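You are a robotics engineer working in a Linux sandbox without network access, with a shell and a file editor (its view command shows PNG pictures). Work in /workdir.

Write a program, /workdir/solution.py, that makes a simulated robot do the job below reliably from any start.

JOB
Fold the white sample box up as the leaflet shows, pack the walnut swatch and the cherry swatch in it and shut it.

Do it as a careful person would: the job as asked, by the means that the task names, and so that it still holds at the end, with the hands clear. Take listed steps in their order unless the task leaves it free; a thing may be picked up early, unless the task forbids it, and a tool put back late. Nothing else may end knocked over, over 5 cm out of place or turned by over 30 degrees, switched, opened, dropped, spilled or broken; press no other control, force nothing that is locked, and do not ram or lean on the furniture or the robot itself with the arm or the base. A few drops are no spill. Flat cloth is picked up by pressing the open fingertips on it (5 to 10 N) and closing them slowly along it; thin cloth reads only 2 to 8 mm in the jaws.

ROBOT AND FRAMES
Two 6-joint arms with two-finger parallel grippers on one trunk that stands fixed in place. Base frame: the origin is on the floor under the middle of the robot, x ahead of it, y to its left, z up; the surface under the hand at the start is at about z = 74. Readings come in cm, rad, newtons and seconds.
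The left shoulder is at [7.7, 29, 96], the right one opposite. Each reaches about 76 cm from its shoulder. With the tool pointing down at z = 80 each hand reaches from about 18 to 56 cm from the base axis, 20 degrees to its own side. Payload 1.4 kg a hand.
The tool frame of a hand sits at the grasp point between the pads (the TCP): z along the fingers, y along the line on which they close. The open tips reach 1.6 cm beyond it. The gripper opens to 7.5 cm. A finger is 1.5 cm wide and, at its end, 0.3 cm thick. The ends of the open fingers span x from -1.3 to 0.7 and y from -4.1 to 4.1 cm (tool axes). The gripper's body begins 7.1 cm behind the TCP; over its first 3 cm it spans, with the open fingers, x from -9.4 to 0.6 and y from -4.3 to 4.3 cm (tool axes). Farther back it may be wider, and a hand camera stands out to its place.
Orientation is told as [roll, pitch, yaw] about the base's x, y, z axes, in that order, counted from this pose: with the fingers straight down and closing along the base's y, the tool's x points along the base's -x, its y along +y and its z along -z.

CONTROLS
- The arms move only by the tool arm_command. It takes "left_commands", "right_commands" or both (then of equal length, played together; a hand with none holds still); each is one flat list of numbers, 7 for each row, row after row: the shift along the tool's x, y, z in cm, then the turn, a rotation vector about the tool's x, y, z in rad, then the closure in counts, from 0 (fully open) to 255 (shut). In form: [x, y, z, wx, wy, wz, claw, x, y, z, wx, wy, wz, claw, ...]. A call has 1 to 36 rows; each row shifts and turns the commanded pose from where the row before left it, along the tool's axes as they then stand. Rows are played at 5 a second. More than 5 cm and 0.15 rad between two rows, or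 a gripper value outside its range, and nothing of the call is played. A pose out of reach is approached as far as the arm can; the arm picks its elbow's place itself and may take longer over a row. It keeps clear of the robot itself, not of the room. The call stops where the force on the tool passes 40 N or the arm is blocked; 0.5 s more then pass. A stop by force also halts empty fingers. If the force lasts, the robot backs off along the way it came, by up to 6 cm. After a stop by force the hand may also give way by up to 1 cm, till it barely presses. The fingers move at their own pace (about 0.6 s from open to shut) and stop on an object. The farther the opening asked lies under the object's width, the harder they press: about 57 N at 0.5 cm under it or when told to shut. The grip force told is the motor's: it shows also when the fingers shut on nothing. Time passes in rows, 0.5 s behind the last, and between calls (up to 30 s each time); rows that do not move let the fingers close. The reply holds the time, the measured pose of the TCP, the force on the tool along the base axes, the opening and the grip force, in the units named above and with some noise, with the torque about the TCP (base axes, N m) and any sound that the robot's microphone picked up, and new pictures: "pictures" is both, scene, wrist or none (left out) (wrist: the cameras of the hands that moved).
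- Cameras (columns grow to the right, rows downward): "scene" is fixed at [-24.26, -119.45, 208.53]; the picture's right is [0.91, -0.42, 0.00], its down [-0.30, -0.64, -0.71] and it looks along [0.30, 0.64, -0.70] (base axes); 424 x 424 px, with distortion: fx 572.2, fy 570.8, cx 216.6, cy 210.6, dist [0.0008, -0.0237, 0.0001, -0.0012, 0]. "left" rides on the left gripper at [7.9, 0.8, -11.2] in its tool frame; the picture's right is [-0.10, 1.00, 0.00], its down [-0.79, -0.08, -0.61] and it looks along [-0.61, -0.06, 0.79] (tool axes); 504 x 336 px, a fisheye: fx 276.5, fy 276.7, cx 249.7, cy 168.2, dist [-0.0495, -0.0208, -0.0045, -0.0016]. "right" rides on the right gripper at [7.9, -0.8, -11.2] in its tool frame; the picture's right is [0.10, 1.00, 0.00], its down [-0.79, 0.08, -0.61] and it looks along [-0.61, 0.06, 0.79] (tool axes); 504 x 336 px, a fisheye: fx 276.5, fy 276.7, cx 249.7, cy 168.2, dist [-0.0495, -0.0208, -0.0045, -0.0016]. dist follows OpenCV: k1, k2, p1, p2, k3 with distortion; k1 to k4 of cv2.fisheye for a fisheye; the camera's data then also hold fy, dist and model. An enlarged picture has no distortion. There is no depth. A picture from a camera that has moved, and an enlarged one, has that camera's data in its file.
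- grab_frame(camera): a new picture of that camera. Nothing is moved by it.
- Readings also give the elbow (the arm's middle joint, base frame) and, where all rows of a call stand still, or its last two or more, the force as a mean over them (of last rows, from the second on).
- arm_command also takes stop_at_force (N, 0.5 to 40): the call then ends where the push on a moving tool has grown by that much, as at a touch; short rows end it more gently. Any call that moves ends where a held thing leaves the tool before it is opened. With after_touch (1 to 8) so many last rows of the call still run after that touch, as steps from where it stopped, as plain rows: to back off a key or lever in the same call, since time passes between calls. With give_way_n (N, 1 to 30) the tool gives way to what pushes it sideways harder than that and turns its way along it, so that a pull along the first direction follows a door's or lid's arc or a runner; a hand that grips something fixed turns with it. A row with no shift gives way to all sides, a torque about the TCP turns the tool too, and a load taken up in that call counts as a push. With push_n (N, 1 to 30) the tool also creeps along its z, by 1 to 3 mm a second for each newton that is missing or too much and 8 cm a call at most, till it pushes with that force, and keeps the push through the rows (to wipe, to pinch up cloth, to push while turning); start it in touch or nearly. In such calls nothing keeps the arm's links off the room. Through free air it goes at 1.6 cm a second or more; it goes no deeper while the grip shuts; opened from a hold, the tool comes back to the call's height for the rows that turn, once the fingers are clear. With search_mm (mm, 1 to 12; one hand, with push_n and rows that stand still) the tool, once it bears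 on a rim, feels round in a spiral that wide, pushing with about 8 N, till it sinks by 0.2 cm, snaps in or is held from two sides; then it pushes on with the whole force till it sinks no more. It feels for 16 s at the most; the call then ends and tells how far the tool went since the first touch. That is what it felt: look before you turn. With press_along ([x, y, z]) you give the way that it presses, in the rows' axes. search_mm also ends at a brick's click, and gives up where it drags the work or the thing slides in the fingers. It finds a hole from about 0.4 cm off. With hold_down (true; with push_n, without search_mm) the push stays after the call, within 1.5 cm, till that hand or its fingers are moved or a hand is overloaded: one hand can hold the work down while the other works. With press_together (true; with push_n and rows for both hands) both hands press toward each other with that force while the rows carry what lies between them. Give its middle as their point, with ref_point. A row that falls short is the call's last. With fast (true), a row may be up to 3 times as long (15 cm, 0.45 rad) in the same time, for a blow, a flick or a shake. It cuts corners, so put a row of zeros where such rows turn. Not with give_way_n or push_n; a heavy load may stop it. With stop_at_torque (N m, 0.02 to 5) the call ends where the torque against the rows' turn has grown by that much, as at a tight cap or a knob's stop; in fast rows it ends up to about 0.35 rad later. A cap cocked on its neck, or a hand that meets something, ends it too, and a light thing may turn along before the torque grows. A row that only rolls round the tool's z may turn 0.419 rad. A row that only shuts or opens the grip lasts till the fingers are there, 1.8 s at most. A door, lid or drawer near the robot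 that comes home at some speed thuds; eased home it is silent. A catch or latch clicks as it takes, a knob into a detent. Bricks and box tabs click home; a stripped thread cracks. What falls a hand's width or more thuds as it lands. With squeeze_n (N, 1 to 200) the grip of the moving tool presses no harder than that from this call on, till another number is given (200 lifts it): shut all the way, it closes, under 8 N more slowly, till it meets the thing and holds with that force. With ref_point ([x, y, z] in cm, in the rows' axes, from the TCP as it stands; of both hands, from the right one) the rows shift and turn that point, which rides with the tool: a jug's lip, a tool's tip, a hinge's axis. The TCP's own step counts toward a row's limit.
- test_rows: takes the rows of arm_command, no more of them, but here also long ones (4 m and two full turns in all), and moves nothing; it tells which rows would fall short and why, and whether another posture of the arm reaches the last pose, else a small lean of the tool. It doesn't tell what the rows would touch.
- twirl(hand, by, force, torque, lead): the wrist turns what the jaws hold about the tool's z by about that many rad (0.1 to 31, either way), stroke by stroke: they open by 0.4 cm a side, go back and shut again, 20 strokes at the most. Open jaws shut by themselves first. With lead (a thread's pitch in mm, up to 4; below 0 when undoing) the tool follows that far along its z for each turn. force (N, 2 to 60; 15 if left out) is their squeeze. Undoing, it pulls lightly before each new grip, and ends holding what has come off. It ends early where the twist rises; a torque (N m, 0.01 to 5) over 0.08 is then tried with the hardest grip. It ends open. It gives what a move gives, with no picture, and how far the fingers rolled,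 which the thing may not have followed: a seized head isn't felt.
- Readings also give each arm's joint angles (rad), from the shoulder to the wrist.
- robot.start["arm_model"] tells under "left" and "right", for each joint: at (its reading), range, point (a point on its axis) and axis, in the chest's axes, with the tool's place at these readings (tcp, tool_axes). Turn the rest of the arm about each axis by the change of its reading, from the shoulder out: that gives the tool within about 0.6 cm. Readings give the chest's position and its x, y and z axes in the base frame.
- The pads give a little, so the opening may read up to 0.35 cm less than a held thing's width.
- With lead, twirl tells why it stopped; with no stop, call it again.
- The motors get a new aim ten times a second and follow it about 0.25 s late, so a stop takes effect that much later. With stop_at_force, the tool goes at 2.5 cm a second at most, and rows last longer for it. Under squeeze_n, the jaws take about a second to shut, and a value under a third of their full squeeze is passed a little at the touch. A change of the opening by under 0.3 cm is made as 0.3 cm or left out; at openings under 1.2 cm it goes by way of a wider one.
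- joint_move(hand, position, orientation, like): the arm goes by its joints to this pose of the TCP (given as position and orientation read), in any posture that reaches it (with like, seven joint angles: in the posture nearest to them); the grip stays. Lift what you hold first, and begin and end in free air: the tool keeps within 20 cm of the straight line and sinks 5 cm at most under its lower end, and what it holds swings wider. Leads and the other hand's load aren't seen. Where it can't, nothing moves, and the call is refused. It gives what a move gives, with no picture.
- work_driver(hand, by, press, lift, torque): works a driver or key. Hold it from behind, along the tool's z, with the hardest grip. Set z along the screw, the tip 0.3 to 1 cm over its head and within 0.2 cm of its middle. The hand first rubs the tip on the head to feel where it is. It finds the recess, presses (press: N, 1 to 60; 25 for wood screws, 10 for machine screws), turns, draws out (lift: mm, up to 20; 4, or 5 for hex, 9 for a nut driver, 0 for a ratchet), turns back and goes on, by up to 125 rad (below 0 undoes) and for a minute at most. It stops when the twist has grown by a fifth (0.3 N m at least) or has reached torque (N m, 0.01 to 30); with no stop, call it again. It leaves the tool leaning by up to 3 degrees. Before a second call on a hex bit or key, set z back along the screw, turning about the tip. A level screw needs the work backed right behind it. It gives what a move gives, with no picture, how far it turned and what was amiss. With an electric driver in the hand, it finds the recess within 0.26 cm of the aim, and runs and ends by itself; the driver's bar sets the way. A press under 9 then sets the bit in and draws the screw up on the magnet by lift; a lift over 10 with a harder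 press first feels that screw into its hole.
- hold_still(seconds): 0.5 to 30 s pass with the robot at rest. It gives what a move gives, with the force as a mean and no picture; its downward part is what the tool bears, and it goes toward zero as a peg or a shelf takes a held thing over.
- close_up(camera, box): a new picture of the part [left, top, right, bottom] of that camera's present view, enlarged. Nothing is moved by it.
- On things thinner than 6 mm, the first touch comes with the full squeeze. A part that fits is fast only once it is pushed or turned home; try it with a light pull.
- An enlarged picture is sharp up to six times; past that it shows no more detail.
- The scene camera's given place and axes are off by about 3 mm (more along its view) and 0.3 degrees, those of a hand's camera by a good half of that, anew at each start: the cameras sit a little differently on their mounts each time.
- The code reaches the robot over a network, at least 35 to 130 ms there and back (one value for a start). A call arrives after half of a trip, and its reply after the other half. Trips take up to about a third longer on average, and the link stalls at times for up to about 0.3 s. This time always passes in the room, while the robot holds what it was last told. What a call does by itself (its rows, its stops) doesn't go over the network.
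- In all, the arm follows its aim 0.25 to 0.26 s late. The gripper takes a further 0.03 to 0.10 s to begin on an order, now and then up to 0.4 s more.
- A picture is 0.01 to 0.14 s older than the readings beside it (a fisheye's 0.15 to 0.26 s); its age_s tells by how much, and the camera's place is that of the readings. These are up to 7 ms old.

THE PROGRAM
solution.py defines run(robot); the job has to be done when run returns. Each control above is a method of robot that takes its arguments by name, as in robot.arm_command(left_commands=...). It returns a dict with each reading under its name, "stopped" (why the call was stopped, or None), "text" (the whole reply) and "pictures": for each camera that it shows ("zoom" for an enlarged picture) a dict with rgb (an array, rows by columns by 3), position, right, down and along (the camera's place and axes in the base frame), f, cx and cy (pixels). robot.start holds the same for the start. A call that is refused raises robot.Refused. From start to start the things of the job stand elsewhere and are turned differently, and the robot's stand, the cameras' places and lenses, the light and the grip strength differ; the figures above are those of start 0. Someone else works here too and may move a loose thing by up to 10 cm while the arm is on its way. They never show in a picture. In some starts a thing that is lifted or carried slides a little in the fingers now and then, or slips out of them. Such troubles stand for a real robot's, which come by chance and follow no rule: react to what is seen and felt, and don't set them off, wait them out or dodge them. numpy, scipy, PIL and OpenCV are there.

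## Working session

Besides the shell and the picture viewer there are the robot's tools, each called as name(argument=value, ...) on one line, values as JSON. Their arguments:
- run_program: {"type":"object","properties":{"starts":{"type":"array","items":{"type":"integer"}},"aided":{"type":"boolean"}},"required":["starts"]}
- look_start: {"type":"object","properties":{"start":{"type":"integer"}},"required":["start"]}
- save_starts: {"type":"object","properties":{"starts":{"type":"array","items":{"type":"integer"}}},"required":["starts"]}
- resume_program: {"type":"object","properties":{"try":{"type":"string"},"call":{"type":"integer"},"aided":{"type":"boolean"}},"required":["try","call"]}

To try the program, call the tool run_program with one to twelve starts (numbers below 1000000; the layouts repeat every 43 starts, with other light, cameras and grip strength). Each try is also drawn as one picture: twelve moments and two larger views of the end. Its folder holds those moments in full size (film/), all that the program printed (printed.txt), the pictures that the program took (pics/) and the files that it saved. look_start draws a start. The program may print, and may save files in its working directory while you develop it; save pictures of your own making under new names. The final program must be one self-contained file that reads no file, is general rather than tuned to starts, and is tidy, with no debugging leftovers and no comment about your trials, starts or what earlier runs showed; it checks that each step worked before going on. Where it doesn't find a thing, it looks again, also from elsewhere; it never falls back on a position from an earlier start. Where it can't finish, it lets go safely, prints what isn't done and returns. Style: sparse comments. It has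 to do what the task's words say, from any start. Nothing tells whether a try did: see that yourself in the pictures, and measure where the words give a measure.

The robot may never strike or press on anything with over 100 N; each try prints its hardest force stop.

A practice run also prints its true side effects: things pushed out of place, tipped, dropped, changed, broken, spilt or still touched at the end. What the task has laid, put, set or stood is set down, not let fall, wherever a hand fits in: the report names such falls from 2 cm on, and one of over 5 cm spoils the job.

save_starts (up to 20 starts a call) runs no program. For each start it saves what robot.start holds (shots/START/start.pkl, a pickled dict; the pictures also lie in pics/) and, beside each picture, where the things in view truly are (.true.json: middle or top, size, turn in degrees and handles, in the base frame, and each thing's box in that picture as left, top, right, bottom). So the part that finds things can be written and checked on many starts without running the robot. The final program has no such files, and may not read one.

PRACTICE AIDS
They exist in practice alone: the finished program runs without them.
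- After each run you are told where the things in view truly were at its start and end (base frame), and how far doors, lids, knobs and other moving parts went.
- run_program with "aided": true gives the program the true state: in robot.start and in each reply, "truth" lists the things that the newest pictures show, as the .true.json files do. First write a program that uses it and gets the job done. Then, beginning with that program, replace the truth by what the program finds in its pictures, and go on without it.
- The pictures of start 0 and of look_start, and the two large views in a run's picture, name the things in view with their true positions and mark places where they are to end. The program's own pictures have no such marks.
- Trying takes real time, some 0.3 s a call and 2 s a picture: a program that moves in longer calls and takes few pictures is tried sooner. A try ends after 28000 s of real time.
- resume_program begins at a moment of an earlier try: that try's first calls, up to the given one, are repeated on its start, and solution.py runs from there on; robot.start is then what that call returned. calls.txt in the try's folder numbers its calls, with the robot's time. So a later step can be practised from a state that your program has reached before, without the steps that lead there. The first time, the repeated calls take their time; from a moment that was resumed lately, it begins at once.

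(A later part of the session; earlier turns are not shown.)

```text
truly, parts that move: white sample box back wall turns from 90 (shut) to 0 (open) degrees: -0 at the start, -2 to 90.5 on the way, 87.5 at the end; white sample box left back ear turns from 90 (shut) to 0 (open) degrees: 0 at the start, -59.2 to 172 on the way, 89.4 at the end; white sample box left side turns from 90 (shut) to 0 (open) degrees: 0 at the start, 0 to 154.8 on the way, 89.8 at the end; white sample box right back ear turns from 90 (shut) to 0 (open) degrees: 0 at the start, -54.4 to 172 on the way, 89.4 at the end; white sample box right side turns from 90 (shut) to 0 (open) degrees: 0 at the start, 0 to 155.8 on the way, 89.7 at the end; white sample box lid turns from 90 (shut) to 0 (open) degrees: 0 at the start, -2.4 to 95 on the way, 95 at the end; white sample box front wall turns from 90 (shut) to 0 (open) degrees: -0 at the start, -0.3 to 91.1 on the way, 89.4 at the end; white sample box left lid wing turns from 90 (shut) to 0 (open) degrees: 0 at the start, 0 to 172 on the way, 89.9 at the end
finished

start 33: the program ran to its end; ended at 1193 s after 722 calls; force stops 0; side effects: none; picture: runs/075_start33/film.png
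truly, at the start (base frame, cm): white sample box middle [32.5, 15.1, 74.1], turned 22.0 degrees; walnut swatch middle [23.0, -21.7, 74.8], turned -92.0 degrees; white sample box inside top [32.4, 15.2, 74.3], turned 22.0 degrees; cherry swatch middle [41.5, -17.4, 74.8], turned -95.0 degrees; white sample box front wall middle [36.5, 5.4, 74.1], turned to -0.0 degrees (shut 90.0, open 0.0); white sample box left side middle [21.4, 10.5, 74.1], turned to 0.0 degrees (shut 90.0, open 0.0); white sample box wall top middle [37.5, 2.9, 74.1], turned to -0.0 degrees (shut 90.0, open 0.0); white sample box left front ear middle [25.5, 0.6, 74.1], turned to -0.0 degrees (shut 90.0, open 0.0); white sample box inner wall middle [38.5, 0.4, 74.1], turned to 0.0 degrees (shut 90.0, open 0.0); white sample box back wall middle [28.4, 24.8, 74.1], turned to -0.0 degrees (shut 90.0, open 0.0); white sample box right side middle [43.6, 19.7, 74.1], turned to 0.0 degrees (shut 90.0, open 0.0); white sample box right front ear middle [47.7, 9.7, 74.1], turned to -0.0 degrees (shut 90.0, open 0.0); white sample box left back ear middle [17.4, 20.2, 74.1], turned to 0.0 degrees (shut 90.0, open 0.0); white sample box right back ear middle [39.5, 29.3, 74.1], turned to 0.0 degrees (shut 90.0, open 0.0); white sample box lid middle [24.6, 34.0, 74.1], turned to -0.0 degrees (shut 90.0, open 0.0); white sample box left lid wing middle [14.3, 30.1, 74.1], turned to 0.0 degrees (shut 90.0, open 0.0)
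truly, at the end (base frame, cm): white sample box middle [40.8, -4.3, 74.1], turned 14.0 degrees; walnut swatch middle [44.1, -3.1, 75.1], turned 105.0 degrees; white sample box inside top [40.8, -4.1, 74.3], turned 14.0 degrees; cherry swatch middle [36.6, -4.6, 75.1], turned -74.0 degrees; white sample box left front ear middle [36.1, -13.5, 76.5], turned to 89.6 degrees (shut 90.0, open 0.0); white sample box wall top middle [42.6, -11.9, 78.8], turned to 93.7 degrees (shut 90.0, open 0.0); white sample box front wall middle [42.7, -12.2, 76.5], turned to 89.4 degrees (shut 90.0, open 0.0); white sample box inner wall middle [42.5, -11.5, 76.5], turned to 85.5 degrees (shut 90.0, open 0.0); white sample box lid flap middle [42.4, -11.1, 76.3], turned to 84.7 degrees (shut 90.0, open 0.0); white sample box left side middle [31.4, -6.5, 76.5], turned to 89.8 degrees (shut 90.0, open 0.0); white sample box left lid wing middle [31.8, -5.9, 76.7], turned to 93.5 degrees (shut 90.0, open 0.0); white sample box back wall middle [38.9, 3.8, 76.5], turned to 87.5 degrees (shut 90.0, open 0.0); white sample box right front ear middle [49.2, -10.3, 76.5], turned to 89.6 degrees (shut 90.0, open 0.0); white sample box right back ear middle [45.8, 5.0, 76.5], turned to 89.4 degrees (shut 90.0, open 0.0); white sample box left back ear middle [32.1, 1.7, 76.5], turned to 89.4 degrees (shut 90.0, open 0.0); white sample box lid middle [40.6, -3.6, 78.5], turned to 94.9 degrees (shut 90.0, open 0.0)
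truly, parts that move: white sample box front wall turns from 90 (shut) to 0 (open) degrees: -0 at the start, -0.5 to 91.4 on the way, 89.4 at the end; white sample box left side turns from 90 (shut) to 0 (open) degrees: 0 at the start, 0 to 161.5 on the way, 89.8 at the end; white sample box wall top turns from 90 (shut) to 0 (open) degrees: -0 at the start, -0.7 to 97.9 on the way, 93.7 at the end; white sample box left front ear turns from 90 (shut) to 0 (open) degrees: -0 at the start, -78.9 to 172 on the way, 89.6 at the end; white sample box inner wall turns from 90 (shut) to 0 (open) degrees: 0 at the start, 0 to 109.9 on the way, 85.5 at the end; white sample box back wall turns from 90 (shut) to 0 (open) degrees: -0 at the start, -1.2 to 90.5 on the way, 87.5 at the end; white sample box right side turns from 90 (shut) to 0 (open) degrees: 0 at the start, 0 to 161.1 on the way, 89.7 at the end; white sample box right front ear turns from 90 (shut) to 0 (open) degrees: -0 at the start, -78.7 to 158.8 on the way, 89.6 at the end
finished

start 34: the program ran to its end; ended at 1205 s after 728 calls; force stops 0; side effects: none; picture: runs/075_start34/film.png
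truly, at the start (base frame, cm): white sample box middle [34.4, 25.6, 74.1], turned 15.0 degrees; walnut swatch middle [28.4, -8.8, 74.8], turned -98.0 degrees; white sample box inside top [34.3, 25.8, 74.3], turned 15.0 degrees; cherry swatch middle [42.8, 0.8, 74.8], turned 88.0 degrees; white sample box left side middle [22.8, 22.5, 74.1], turned to 0.0 degrees (shut 90.0, open 0.0); white sample box back wall middle [31.6, 35.8, 74.1], turned to -0.0 degrees (shut 90.0, open 0.0); white sample box left back ear middle [20.1, 32.6, 74.1], turned to 0.0 degrees (shut 90.0, open 0.0); white sample box front wall middle [37.1, 15.5, 74.1], turned to -0.0 degrees (shut 90.0, open 0.0); white sample box left front ear middle [25.6, 12.1, 74.1], turned to -0.0 degrees (shut 90.0, open 0.0); white sample box wall top middle [37.8, 12.9, 74.1], turned to -0.0 degrees (shut 90.0, open 0.0); white sample box right side middle [46.0, 28.7, 74.1], turned to 0.0 degrees (shut 90.0, open 0.0); white sample box right back ear middle [43.2, 38.8, 74.1], turned to 0.0 degrees (shut 90.0, open 0.0); white sample box lid middle [29.0, 45.4, 74.1], turned to 0.0 degrees (shut 90.0, open 0.0); white sample box inner wall middle [38.5, 10.3, 74.1], turned to 0.0 degrees (shut 90.0, open 0.0); white sample box left lid wing middle [18.3, 42.9, 74.1], turned to 0.0 degrees (shut 90.0, open 0.0); white sample box right front ear middle [48.7, 18.4, 74.1], turned to -0.0 degrees (shut 90.0, open 0.0)
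truly, at the end (base frame, cm): white sample box middle [39.7, -7.5, 74.1], turned 16.0 degrees; walnut swatch middle [42.6, -5.8, 75.1], turned -74.0 degrees; white sample box inside top [39.6, -7.4, 74.3], turned 16.0 degrees; cherry swatch middle [35.1, -7.9, 75.1], turned 108.0 degrees; white sample box left front ear middle [35.3, -16.9, 76.5], turned to 89.6 degrees (shut 90.0, open 0.0); white sample box wall top middle [41.8, -15.1, 78.9], turned to 90.6 degrees (shut 90.0, open 0.0); white sample box front wall middle [41.9, -15.4, 76.5], turned to 89.4 degrees (shut 90.0, open 0.0); white sample box inner wall middle [41.7, -14.7, 76.5], turned to 88.6 degrees (shut 90.0, open 0.0); white sample box lid flap middle [41.5, -14.3, 76.3], turned to 84.7 degrees (shut 90.0, open 0.0); white sample box left side middle [30.4, -10.1, 76.5], turned to 89.7 degrees (shut 90.0, open 0.0); white sample box left lid wing middle [30.7, -9.5, 76.7], turned to 90.5 degrees (shut 90.0, open 0.0); white sample box right front ear middle [48.3, -13.3, 76.5], turned to 89.6 degrees (shut 90.0, open 0.0); leaflet middle [66.8, 26.0, 87.3], turned -103.0 degrees; white sample box lid middle [39.5, -6.8, 78.5], turned to 95.0 degrees (shut 90.0, open 0.0); white sample box left back ear middle [30.8, -1.8, 76.5], turned to 89.6 degrees (shut 90.0, open 0.0); white sample box back wall middle [37.5, 0.4, 76.5], turned to 87.5 degrees (shut 90.0, open 0.0)
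truly, parts that move: white sample box left side turns from 90 (shut) to 0 (open) degrees: 0 at the start, 0 to 155 on the way, 89.7 at the end; white sample box back wall turns from 90 (shut) to 0 (open) degrees: -0 at the start, -1.4 to 90.5 on the way, 87.5 at the end; white sample box left back ear turns from 90 (shut) to 0 (open) degrees: 0 at the start, -59.5 to 172 on the way, 89.6 at the end; white sample box front wall turns from 90 (shut) to 0 (open) degrees: -0 at the start, -0.2 to 91.2 on the way, 89.4 at the end; white sample box left front ear turns from 90 (shut) to 0 (open) degrees: -0 at the start, -51.2 to 172 on the way, 89.6 at the end; white sample box wall top turns from 90 (shut) to 0 (open) degrees: -0 at the start, -0.9 to 96.7 on the way, 90.6 at the end; white sample box right side turns from 90 (shut) to 0 (open) degrees: 0 at the start, 0 to 154.8 on the way, 89.7 at the end; white sample box right back ear turns from 90 (shut) to 0 (open) degrees: 0 at the start, -51.3 to 172 on the way, 89.5 at the end
finished

start 35: the program ran to its end; ended at 1306 s after 786 calls; force stops 0; side effects: none; picture: runs/075_start35/film.png
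truly, at the start (base frame, cm): white sample box middle [45.8, 12.5, 74.1], turned 16.0 degrees; walnut swatch middle [38.7, -31.5, 74.8], turned -40.0 degrees; white sample box inside top [45.7, 12.6, 74.3], turned 16.0 degrees; cherry swatch middle [56.3, -24.6, 74.8], turned 47.0 degrees; white sample box left side middle [34.2, 9.2, 74.1], turned to 0.0 degrees (shut 90.0, open 0.0); white sample box left back ear middle [31.4, 19.2, 74.1], turned to 0.0 degrees (shut 90.0, open 0.0); white sample box left front ear middle [37.2, -1.2, 74.1], turned to -0.0 degrees (shut 90.0, open 0.0); white sample box left lid wing middle [29.5, 29.5, 74.1], turned to 0.0 degrees (shut 90.0, open 0.0); white sample box back wall middle [42.9, 22.6, 74.1], turned to -0.0 degrees (shut 90.0, open 0.0); white sample box front wall middle [48.7, 2.3, 74.1], turned to -0.0 degrees (shut 90.0, open 0.0); white sample box lid middle [40.2, 32.2, 74.1], turned to 0.0 degrees (shut 90.0, open 0.0); white sample box wall top middle [49.4, -0.2, 74.1], turned to -0.0 degrees (shut 90.0, open 0.0); white sample box inner wall middle [50.1, -2.8, 74.1], turned to 0.0 degrees (shut 90.0, open 0.0); white sample box lid flap middle [37.5, 41.4, 74.1], turned to 0.0 degrees (shut 90.0, open 0.0); white sample box right side middle [57.3, 15.8, 74.1], turned to 0.0 degrees (shut 90.0, open 0.0); white sample box right back ear middle [54.4, 25.8, 74.1], turned to 0.0 degrees (shut 90.0, open 0.0)
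truly, at the end (base frame, cm): white sample box middle [42.8, -6.2, 74.1], turned 16.0 degrees; walnut swatch middle [46.2, -4.6, 75.1], turned -74.0 degrees; cherry swatch middle [38.6, -6.4, 75.1], turned 106.0 degrees; white sample box left front ear middle [38.5, -15.6, 76.5], turned to 89.6 degrees (shut 90.0, open 0.0); white sample box wall top middle [45.0, -13.7, 78.8], turned to 90.6 degrees (shut 90.0, open 0.0); white sample box front wall middle [45.1, -14.0, 76.5], turned to 89.4 degrees (shut 90.0, open 0.0); white sample box inner wall middle [44.9, -13.4, 76.5], turned to 88.5 degrees (shut 90.0, open 0.0); white sample box lid flap middle [44.7, -12.9, 76.3], turned to 84.8 degrees (shut 90.0, open 0.0); white sample box left side middle [33.5, -8.8, 76.5], turned to 89.7 degrees (shut 90.0, open 0.0); white sample box left lid wing middle [33.9, -8.2, 76.7], turned to 93.0 degrees (shut 90.0, open 0.0); white sample box right front ear middle [51.4, -11.9, 76.5], turned to 89.6 degrees (shut 90.0, open 0.0); white sample box lid middle [42.6, -5.5, 78.5], turned to 94.9 degrees (shut 90.0, open 0.0); white sample box left back ear middle [33.9, -0.6, 76.5], turned to 89.4 degrees (shut 90.0, open 0.0); white sample box back wall middle [40.5, 1.8, 76.5], turned to 87.5 degrees (shut 90.0, open 0.0)
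truly, parts that move: white sample box left side turns from 90 (shut) to 0 (open) degrees: 0 at the start, 0 to 161.1 on the way, 89.7 at the end; white sample box left back ear turns from 90 (shut) to 0 (open) degrees: 0 at the start, -78.7 to 172 on the way, 89.4 at the end; white sample box left front ear turns from 90 (shut) to 0 (open) degrees: -0 at the start, -78.7 to 170.6 on the way, 89.6 at the end; white sample box left lid wing turns from 90 (shut) to 0 (open) degrees: 0 at the start, 0 to 172 on the way, 93 at the end; white sample box back wall turns from 90 (shut) to 0 (open) degrees: -0 at the start, -1.4 to 90.5 on the way, 87.5 at the end; white sample box front wall turns from 90 (shut) to 0 (open) degrees: -0 at the start, -0.6 to 91.3 on the way, 89.4 at the end; white sample box lid turns from 90 (shut) to 0 (open) degrees: 0 at the start, -1.1 to 94.9 on the way, 94.9 at the end; white sample box wall top turns from 90 (shut) to 0 (open) degrees: -0 at the start, -1 to 97.9 on the way, 90.6 at the end
finished

start 36: the program ran to its end; ended at 1442 s after 832 calls; force stops 0; side effects: none; picture: runs/075_start36/film.png
truly, at the start (base frame, cm): white sample box middle [32.3, 5.4, 74.1], turned -10.0 degrees; walnut swatch middle [20.7, -32.6, 74.8], turned 53.0 degrees; white sample box inside top [32.3, 5.6, 74.3], turned -10.0 degrees; cherry swatch middle [33.8, -27.1, 74.8], turned 125.0 degrees; white sample box left side middle [20.5, 7.6, 74.1], turned to 0.0 degrees (shut 90.0, open 0.0); white sample box front wall middle [30.4, -4.9, 74.1], turned to -0.0 degrees (shut 90.0, open 0.0); white sample box left front ear middle [18.6, -3.0, 74.1], turned to -0.0 degrees (shut 90.0, open 0.0); white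 sample box back wall middle [34.2, 15.8, 74.1], turned to -0.0 degrees (shut 90.0, open 0.0); white sample box wall top middle [30.0, -7.6, 74.1], turned to -0.0 degrees (shut 90.0, open 0.0); white sample box left back ear middle [22.3, 17.9, 74.1], turned to 0.0 degrees (shut 90.0, open 0.0); white sample box inner wall middle [29.5, -10.2, 74.1], turned to 0.0 degrees (shut 90.0, open 0.0); white sample box right side middle [44.1, 3.3, 74.1], turned to 0.0 degrees (shut 90.0, open 0.0); white sample box right front ear middle [42.2, -7.3, 74.1], turned to -0.0 degrees (shut 90.0, open 0.0); white sample box right back ear middle [45.9, 13.6, 74.1], turned to 0.0 degrees (shut 90.0, open 0.0); white sample box lid middle [35.9, 25.6, 74.1], turned to 0.0 degrees (shut 90.0, open 0.0); white sample box left lid wing middle [25.1, 27.9, 74.1], turned to 0.0 degrees (shut 90.0, open 0.0)
truly, at the end (base frame, cm): white sample box middle [42.0, -14.8, 74.1], turned -8.0 degrees; walnut swatch middle [45.8, -14.5, 75.1], turned -97.0 degrees; white sample box inside top [42.1, -14.6, 74.3], turned -8.0 degrees; cherry swatch middle [38.1, -14.0, 75.1], turned 83.0 degrees; white sample box left front ear middle [34.3, -21.6, 76.5], turned to 89.6 degrees (shut 90.0, open 0.0); white sample box wall top middle [41.0, -22.5, 78.9], turned to 88.3 degrees (shut 90.0, open 0.0); white sample box front wall middle [41.0, -22.9, 76.5], turned to 89.4 degrees (shut 90.0, open 0.0); white sample box inner wall middle [41.1, -22.2, 76.6], turned to 91.5 degrees (shut 90.0, open 0.0); white sample box lid flap middle [41.1, -21.7, 76.3], turned to 83.9 degrees (shut 90.0, open 0.0); white sample box right front ear middle [47.7, -23.4, 76.5], turned to 89.6 degrees (shut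 90.0, open 0.0); white sample box left side middle [32.5, -13.5, 76.5], turned to 89.6 degrees (shut 90.0, open 0.0); white sample box left lid wing middle [33.0, -13.1, 76.7], turned to 89.1 degrees (shut 90.0, open 0.0); white sample box lid middle [42.1, -14.1, 78.5], turned to 94.9 degrees (shut 90.0, open 0.0); white sample box right side middle [51.6, -16.0, 76.5], turned to 89.7 degrees (shut 90.0, open 0.0); white sample box right lid wing middle [51.1, -15.5, 76.7], turned to 93.5 degrees (shut 90.0, open 0.0); white sample box left back ear middle [36.1, -6.0, 76.5], turned to 89.4 degrees (shut 90.0, open 0.0)
truly, parts that move: white sample box left side turns from 90 (shut) to 0 (open) degrees: 0 at the start, 0 to 154.8 on the way, 89.6 at the end; white sample box front wall turns from 90 (shut) to 0 (open) degrees: -0 at the start, -0.3 to 90.8 on the way, 89.4 at the end; white sample box left front ear turns from 90 (shut) to 0 (open) degrees: -0 at the start, -49.8 to 172 on the way, 89.6 at the end; white sample box back wall turns from 90 (shut) to 0 (open) degrees: -0 at the start, -0.7 to 90.6 on the way, 87.5 at the end; white sample box wall top turns from 90 (shut) to 0 (open) degrees: -0 at the start, -0.4 to 97.7 on the way, 88.3 at the end; white sample box left back ear turns from 90 (shut) to 0 (open) degrees: 0 at the start, -58.8 to 172 on the way, 89.4 at the end; white sample box inner wall turns from 90 (shut) to 0 (open) degrees: 0 at the start, 0 to 109.6 on the way, 91.5 at the end; white sample box right side turns from 90 (shut) to 0 (open) degrees: 0 at the start, 0 to 161 on the way, 89.7 at the end
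finished

start 37: the program ran to its end; ended at 1304 s after 751 calls; force stops 0; side effects: none; picture: runs/075_start37/film.png
truly, at the start (base frame, cm): white sample box middle [49.1, 18.3, 74.1], turned 25.0 degrees; walnut swatch middle [32.6, -6.7, 74.8], turned -136.0 degrees; white sample box inside top [49.0, 18.5, 74.3], turned 25.0 degrees; cherry swatch middle [51.3, -16.6, 74.8], turned 117.0 degrees; white sample box left back ear middle [33.8, 22.9, 74.1], turned to 0.0 degrees (shut 90.0, open 0.0); white sample box left side middle [38.2, 13.3, 74.1], turned to 0.0 degrees (shut 90.0, open 0.0); white sample box left front ear middle [42.6, 3.6, 74.1], turned to -0.0 degrees (shut 90.0, open 0.0); white sample box left lid wing middle [30.4, 32.7, 74.1], turned to 0.0 degrees (shut 90.0, open 0.0); white sample box back wall middle [44.7, 27.9, 74.1], turned to -0.0 degrees (shut 90.0, open 0.0); white sample box lid middle [40.6, 37.0, 74.1], turned to 0.0 degrees (shut 90.0, open 0.0); white sample box front wall middle [53.5, 8.7, 74.1], turned to -0.0 degrees (shut 90.0, open 0.0); white sample box wall top middle [54.6, 6.3, 74.1], turned to -0.0 degrees (shut 90.0, open 0.0); white sample box inner wall middle [55.7, 3.9, 74.1], turned to 0.0 degrees (shut 90.0, open 0.0); white sample box lid flap middle [36.6, 45.7, 74.1], turned to 0.0 degrees (shut 90.0, open 0.0); white sample box right back ear middle [55.7, 32.8, 74.1], turned to 0.0 degrees (shut 90.0, open 0.0); white sample box right side middle [60.0, 23.3, 74.1], turned to 0.0 degrees (shut 90.0, open 0.0)
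truly, at the end (base frame, cm): white sample box middle [45.1, -10.5, 74.1], turned -4.0 degrees; walnut swatch middle [48.8, -9.7, 75.1], turned -93.0 degrees; white sample box inside top [45.1, -10.4, 74.3], turned -4.0 degrees; cherry swatch middle [41.3, -9.1, 75.1], turned -93.0 degrees; white sample box left front ear middle [38.0, -18.0, 76.4], turned to 89.6 degrees (shut 90.0, open 0.0); white sample box wall top middle [44.6, -18.4, 78.9], turned to 80.6 degrees (shut 90.0, open 0.0); white sample box front wall middle [44.6, -18.7, 76.5], turned to 89.5 degrees (shut 90.0, open 0.0); white sample box inner wall middle [44.6, -18.0, 76.7], turned to 98.7 degrees (shut 90.0, open 0.0); white sample box lid flap middle [44.7, -17.6, 76.3], turned to 84.3 degrees (shut 90.0, open 0.0); white sample box right front ear middle [51.3, -18.8, 76.5], turned to 89.6 degrees (shut 90.0, open 0.0); white sample box left side middle [35.5, -9.9, 76.5], turned to 91.3 degrees (shut 90.0, open 0.0); white sample box left lid wing middle [35.9, -9.5, 76.7], turned to 89.4 degrees (shut 90.0, open 0.0); white sample box lid middle [45.2, -9.8, 78.5], turned to 95.0 degrees (shut 90.0, open 0.0); white sample box right lid wing middle [54.2, -10.6, 76.7], turned to 93.1 degrees (shut 90.0, open 0.0); white sample box right side middle [54.8, -11.1, 76.5], turned to 89.7 degrees (shut 90.0, open 0.0); white sample box left back ear middle [38.7, -2.3, 76.4], turned to 89.5 degrees (shut 90.0, open 0.0)
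truly, parts that move: white sample box left back ear turns from 90 (shut) to 0 (open) degrees: 0 at the start, -57.3 to 172 on the way, 89.5 at the end; white sample box left side turns from 90 (shut) to 0 (open) degrees: 0 at the start, 0 to 157.2 on the way, 91.3 at the end; white sample box left front ear turns from 90 (shut) to 0 (open) degrees: -0 at the start, -66.8 to 172 on the way, 89.6 at the end; white sample box left lid wing turns from 90 (shut) to 0 (open) degrees: 0 at the start, 0 to 172 on the way, 89.4 at the end; white sample box back wall turns from 90 (shut) to 0 (open) degrees: -0 at the start, -1.4 to 90.5 on the way, 87.5 at the end; white sample box lid turns from 90 (shut) to 0 (open) degrees: 0 at the start, -4.4 to 95 on the way, 95 at the end; white sample box front wall turns from 90 (shut) to 0 (open) degrees: -0 at the start, -0.4 to 91.1 on the way, 89.5 at the end; white sample box wall top turns from 90 (shut) to 0 (open) degrees: -0 at the start, -0.4 to 97.9 on the way, 80.6 at the end
finished

start 38: the program ran to its end; ended at 1831 s after 1131 calls; force stops 0; side effects: none; picture: runs/075_start38/film.png
truly, at the start (base frame, cm): white sample box middle [28.4, 12.0, 74.1], turned -16.0 degrees; walnut swatch middle [23.8, -9.5, 74.8], turned -25.0 degrees; white sample box inside top [28.5, 12.2, 74.3], turned -16.0 degrees; cherry swatch middle [37.6, -14.1, 74.8], turned -27.0 degrees; white sample box right back ear middle [42.8, 18.8, 74.1], turned to 0.0 degrees (shut 90.0, open 0.0); white sample box back wall middle [31.3, 22.2, 74.1], turned to -0.0 degrees (shut 90.0, open 0.0); white sample box right side middle [40.0, 8.8, 74.1], turned to 0.0 degrees (shut 90.0, open 0.0); white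 sample box right front ear middle [37.0, -1.6, 74.1], turned to -0.0 degrees (shut 90.0, open 0.0); white sample box inner wall middle [24.1, -3.2, 74.1], turned to 0.0 degrees (shut 90.0, open 0.0); white sample box wall top middle [24.8, -0.7, 74.1], turned to -0.0 degrees (shut 90.0, open 0.0); white sample box front wall middle [25.6, 1.9, 74.1], turned to -0.0 degrees (shut 90.0, open 0.0); white sample box right lid wing middle [44.7, 29.1, 74.1], turned to 0.0 degrees (shut 90.0, open 0.0); white sample box lid middle [34.0, 31.8, 74.1], turned to 0.0 degrees (shut 90.0, open 0.0); leaflet middle [59.6, 9.4, 87.3], turned -81.0 degrees; white sample box left back ear middle [19.7, 25.4, 74.1], turned to 0.0 degrees (shut 90.0, open 0.0); white sample box left side middle [16.9, 15.3, 74.1], turned to 0.0 degrees (shut 90.0, open 0.0)
truly, at the end (base frame, cm): white sample box middle [32.3, -13.6, 74.1], turned -11.0 degrees; walnut swatch middle [42.8, -27.4, 74.8], turned 1.0 degrees; white sample box inside top [32.4, -13.4, 74.3], turned -11.0 degrees; cherry swatch middle [50.9, -36.0, 74.8], turned 2.0 degrees; white sample box wall top middle [30.8, -21.3, 78.8], turned to 93.8 degrees (shut 90.0, open 0.0); white sample box front wall middle [30.8, -21.6, 76.5], turned to 89.4 degrees (shut 90.0, open 0.0); white sample box right front ear middle [37.5, -22.5, 76.5], turned to 89.6 degrees (shut 90.0, open 0.0); white sample box inner wall middle [30.9, -20.9, 76.5], turned to 85.3 degrees (shut 90.0, open 0.0); white sample box left front ear middle [24.2, -20.0, 76.5], turned to 89.6 degrees (shut 90.0, open 0.0); white sample box right side middle [41.8, -15.4, 76.5], turned to 89.6 degrees (shut 90.0, open 0.0); white sample box lid flap middle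 [37.9, 15.3, 75.6], turned to 51.1 degrees (shut 90.0, open 0.0); white sample box left side middle [22.9, -11.7, 76.5], turned to 89.9 degrees (shut 90.0, open 0.0); white sample box left lid wing middle [25.5, 9.0, 74.2], turned to 0.6 degrees (shut 90.0, open 0.0); white sample box right back ear middle [40.7, -7.0, 76.5], turned to 86.4 degrees (shut 90.0, open 0.0); white sample box left back ear middle [27.0, -4.4, 76.5], turned to 87.0 degrees (shut 90.0, open 0.0); white sample box lid middle [36.2, 6.6, 74.2], turned to -0.0 degrees (shut 90.0, open 0.0)
truly, parts that move: white sample box right back ear turns from 90 (shut) to 0 (open) degrees: 0 at the start, -75.8 to 172 on the way, 86.4 at the end; white sample box back wall turns from 90 (shut) to 0 (open) degrees: -0 at the start, -1.4 to 2.9 on the way, 0 at the end; white sample box right side turns from 90 (shut) to 0 (open) degrees: 0 at the start, 0 to 160.6 on the way, 89.6 at the end; white sample box right front ear turns from 90 (shut) to 0 (open) degrees: -0 at the start, -75.6 to 172 on the way, 89.6 at the end; white sample box inner wall turns from 90 (shut) to 0 (open) degrees: 0 at the start, 0 to 109.9 on the way, 85.3 at the end; white sample box wall top turns from 90 (shut) to 0 (open) degrees: -0 at the start, -0.4 to 98 on the way, 93.8 at the end; white sample box front wall turns from 90 (shut) to 0 (open) degrees: -0 at the start, -0.3 to 91.2 on the way, 89.4 at the end; white sample box right lid wing turns from 90 (shut) to 0 (open) degrees: 0 at the start, 0 to 172 on the way, 92.1 at the end
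gave up in wings the near wing is out of reach
```

```bash
cd /workdir; cat lg4.sh; grep -n "== " runs/075_start11/log.txt | head -20; sh lg4.sh 075_start11 300 700 | cut -c1-230 | head -90
```

```text
# state changes only: sh lg4.sh RUN FROM TO
python3 - "$@" <<'PY'
import sys,re
run=sys.argv[1]; a=int(sys.argv[2]) if len(sys.argv)>2 else 0; b=int(sys.argv[3]) if len(sys.argv)>3 else 99999
last={};n=0
for l in open('/workdir/runs/%s/log.txt'%run):
    m=re.search(r'#(\d+)',l); n=int(m[1]) if m else n
    l=re.sub(r'np.float64','',l.rstrip()); l=re.sub(r' +',' ',l)
    if re.match(r'#\d+ (=|TROUBLE)|GAVE|FINISHED|END',l):
        t,_,e=l.partition('| est'); s={k:int(v) for k,v in re.findall(r'(\w+)=(-?\d+)',t)}; s.pop('t',0)
        ch=' '.join('%s=%d'%(k,s.get(k,0)) for k in {**last,**s} if abs(s.get(k,0)-last.get(k,0))>3)
        for k in {**last,**s}:
            if abs(s.get(k,0)-last.get(k,0))>3: last[k]=s.get(k,0)
        p=re.search(r'\(([-\d.]+), ([-\d.]+), [-\d.]+, ([-\d.]+), ([-\d.]+)\)',t)
        bad=' '.join('%s=%s/%s'%x for x in re.findall(r'(\w+)=(-?\d+)/(-?\d+)',e) if abs(int(x[1])-int(x[2]))>7)
        er=re.search(r'err\(([-\d.]+) ([-\d.]+) ([-\d.]+)\)',e)
        if er and (abs(float(er[1]))>1.5 or abs(float(er[2]))>1.5 or abs(float(er[3]))>4): bad+=' '+er[0]
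        l=re.sub(r"Trouble\('|'\)",'',re.split(r' t=\d',t)[0])[:70]+' '+ch+(' (%.0f %.0f %.0f)'%tuple(map(float,p.groups()[:3])) if p else '')+(' |'+bad if bad else '')
    elif l.startswith('#') or '!!' in l or 'NUDGE' in l or 'UNSOUND' in l:
        l=re.sub(r' help .*| merit|arm_command |out of reach, approached as far as the arm can: row \d+| err\(.*|\(the readings.*','',l); l=re.sub(r"\('(far|near) [a-z ]+', ",'(',l)[:110]
    else: continue
    if a<=n<=b: print(l)
PY
1:== survey (real 0 s, cpu 1 s)
10:== clear (real 77 s, cpu 16 s)
45:== inner (real 159 s, cpu 19 s)
68:== sides (real 241 s, cpu 22 s)
181:== ears (real 702 s, cpu 58 s)
301:== front (real 1205 s, cpu 92 s)
#307 = FFE=84 (38 6 -28)
#307 MOVE [ 37.18 6.23 -28.32] -> [ 41. 6. -15.]
#339 =  (42 6 -15)
#339 TURN_EAR near front ear: right (-1, 26) 1.50
#369 = NFE=51 (42 9 -27)
#369 TURN_EAR near front ear: right (-1, 26) 1.22
#395 = NFE=87 (42 9 -27)
#410 CARRY_OVER front wall: right (0, -1, 0) 1.50
#436 = FFE=90 NFE=91 front=50 top=30 (42 9 -27)
#436 ROLL_OVER front wall: right (0, -1, 0) 1.22
 !! #452 stopped in row 1 (right hand): the force on the tool passed its limit at 40 N 
#452 TROUBLE an arm was stopped inner=50 FS=90 front=90 top=97 (42 9 -28)
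#462 = inner=26 FS=85 front=52 top=56 (41 10 -19) |inner=61/26
#462 ROLL_OVER front wall: right (2.2, -1, 0) 1.01
 !! #478 stopped in row 1 (right hand): the held thing left the tool; the commanded pose is now the measured o
#493 = inner=67 top=31 (41 10 -19) |top=47/31
#493 ROLL_OVER front wall: right (-2.2, -1, 0) 1.15
 !! #507 stopped in row 1 (right hand): the held thing left the tool; the commanded pose is now the measured o
#523 =  (41 10 -19) |top=48/31 inner=61/69
#523 MOVE [ 40.49 9.91 -18.86] -> [ 41. 10. -15.]
#537 =  (41 10 -18) |top=47/31 inner=61/69
#537 ROLL_OVER front wall: right (0, -1, 14) 1.15
#567 =  (41 10 -18) |top=47/31 inner=61/69
#567 ROLL_OVER front wall: right (2.2, -1, 0) 1.00
 !! #581 stopped in row 2 (right hand): the held thing left the tool; the commanded pose is now the measured o
 !! #588 stopped in row 1 (left hand): the force on the tool passed its limit at 40 N 
#588 TROUBLE an arm was stopped inner=123 front=91 top=56 (41 10 -17)
#598 = inner=70 front=52 top=31 (41 10 -15) |top=45/31 inner=61/70
#598 ROLL_OVER front wall: right (0, -1, 28) 1.11
#626 =  (41 10 -15) |top=49/31 inner=61/70
#626 ROLL_OVER front wall: right (2.2, -1, 14) 1.12
 !! #642 stopped in row 2 (right hand): the held thing left the tool; the commanded pose is now the measured o
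#658 =  (41 10 -15) |top=48/29 inner=62/71
GAVE UP in front the front wall would not stay folded  (41 10 -15)
END  (41 10 -15)
```

```bash
cd /workdir && for d in runs/075_*; do echo $d $(grep -c TROUBLE $d/log.txt) $(grep -c '!!' $d/log.txt); grep -E "TROUBLE|!!" $d/log.txt | grep -v "click" | cut -c1-190 | head -8; done
```

```text
runs/075_start11 2 6
   !! #452 arm_command stopped in row 1 (right hand): the force on the tool passed its limit at 40 N (the readings are from after the stop); the commanded pose is now the measured one
#452 TROUBLE Trouble('an arm was stopped') t=741 front=90 top=97 inner=50 FS=90 FFE=91 FBE=90 NS=90 NFE=91 NBE=88 (41.8, 8.6, 74.2, -28.0, 0)
   !! #478 arm_command stopped in row 1 (right hand): the held thing left the tool; the commanded pose is now the measured one
   !! #507 arm_command stopped in row 1 (right hand): the held thing left the tool; the commanded pose is now the measured one
   !! #581 arm_command stopped in row 2 (right hand): the held thing left the tool; the commanded pose is now the measured one
   !! #588 arm_command stopped in row 1 (left hand): the force on the tool passed its limit at 40 N (the readings are from after the stop); the commanded pose is now the measured one
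#588 TROUBLE Trouble('an arm was stopped') t=940 front=91 top=56 inner=123 FS=88 FFE=90 FBE=89 NS=91 NFE=90 NBE=88 (41.0, 10.2, 74.2, -17.0, 0)
   !! #642 arm_command stopped in row 2 (right hand): the held thing left the tool; the commanded pose is now the measured one
runs/075_start3 1 5
#16 TROUBLE Trouble('a swatch was missed') t=44  (51.2, 5.1, 74.1, 7.0, 0)
   !! #369 arm_command stopped in row 1 (right hand): the held thing left the tool; the commanded pose is now the measured one
   !! #372 arm_command stopped in row 2 (right hand): the held thing left the tool; the commanded pose is now the measured one
   !! #401 arm_command stopped in row 1 (right hand): the held thing left the tool; the commanded pose is now the measured one
   !! #402 arm_command stopped in row 2 (right hand): the held thing left the tool; the commanded pose is now the measured one
runs/075_start30 2 3
   !! #110 arm_command stopped in row 5 (left hand): the force on the tool passed its limit at 40 N (the readings are from after the stop); the commanded pose is now the measured one
#110 TROUBLE Trouble('an arm was stopped') t=190 inner=12 FS=89 FFE=-39 FBE=-39 NS=8 (41.0, 6.2, 74.1, 28.0, 0)
#363 TROUBLE Trouble('the card does not give way') t=565 front=3 top=92 inner=17 FS=89 FFE=89 FBE=86 NS=90 NFE=89 NBE=90 (39.3, 9.9, 74.1, 16.0, 0)
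   !! #410 arm_command stopped in row 2 (right hand): the held thing left the tool; the commanded pose is now the measured one
runs/075_start31 1 2
   !! #175 arm_command stopped in row 1 (left hand): the force on the tool passed its limit at 41 N (the readings are from after the stop); the commanded pose is now the measured one
#175 TROUBLE Trouble('an arm was stopped') t=331 inner=11 FS=90 FFE=-31 FBE=-28 NS=143 NFE=-32 NBE=-28 (35.6, 9.8, 74.1, -26.0, 0)
runs/075_start32 1 2
   !! #144 arm_command stopped in row 2 (right hand): the force on the tool passed its limit at 40 N (the readings are from after the stop); the commanded pose is now the measured one
#144 TROUBLE Trouble('an arm was stopped') t=308 inner=12 FS=86 FFE=-29 FBE=-26 NS=15 (41.1, 5.7, 74.1, 28.0, 0)
runs/075_start33 0 1
runs/075_start34 0 1
runs/075_start35 1 2
   !! #18 arm_command stopped in row 1 (right hand): the held thing left the tool; the commanded pose is now the measured one
#18 TROUBLE Trouble('an arm was stopped') t=46  (45.8, 12.5, 74.1, 16.0, 0)
runs/075_start36 0 2
   !! #820 arm_command left hand out of reach, approached as far as the arm can: row 6 (row 6: the arm would meet the other arm; short by 1.1 cm and 0.017 rad)
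runs/075_start37 0 2
   !! #745 arm_command left hand out of reach, approached as far as the arm can: row 3 (row 3: the arm would meet the other arm; short by 0.6 cm and 0.017 rad)
runs/075_start38 0 4
   !! #838 arm_command stopped in row 2 (right hand): the held thing left the tool; the commanded pose is now the measured one
   !! #849 arm_command stopped in row 3 (right hand): the held thing left the tool; the commanded pose is now the measured one
   !! #876 arm_command stopped in row 3 (right hand): the held thing left the tool; the commanded pose is now the measured one
runs/075_start9 0 3
   !! #371 arm_command stopped in row 1 (right hand): the held thing left the tool; the commanded pose is now the measured one
   !! #711 arm_command left hand out of reach, approached as far as the arm can: row 4 (row 4: the arm would meet the other arm; short by 3.1 cm and 0.052 rad)
```

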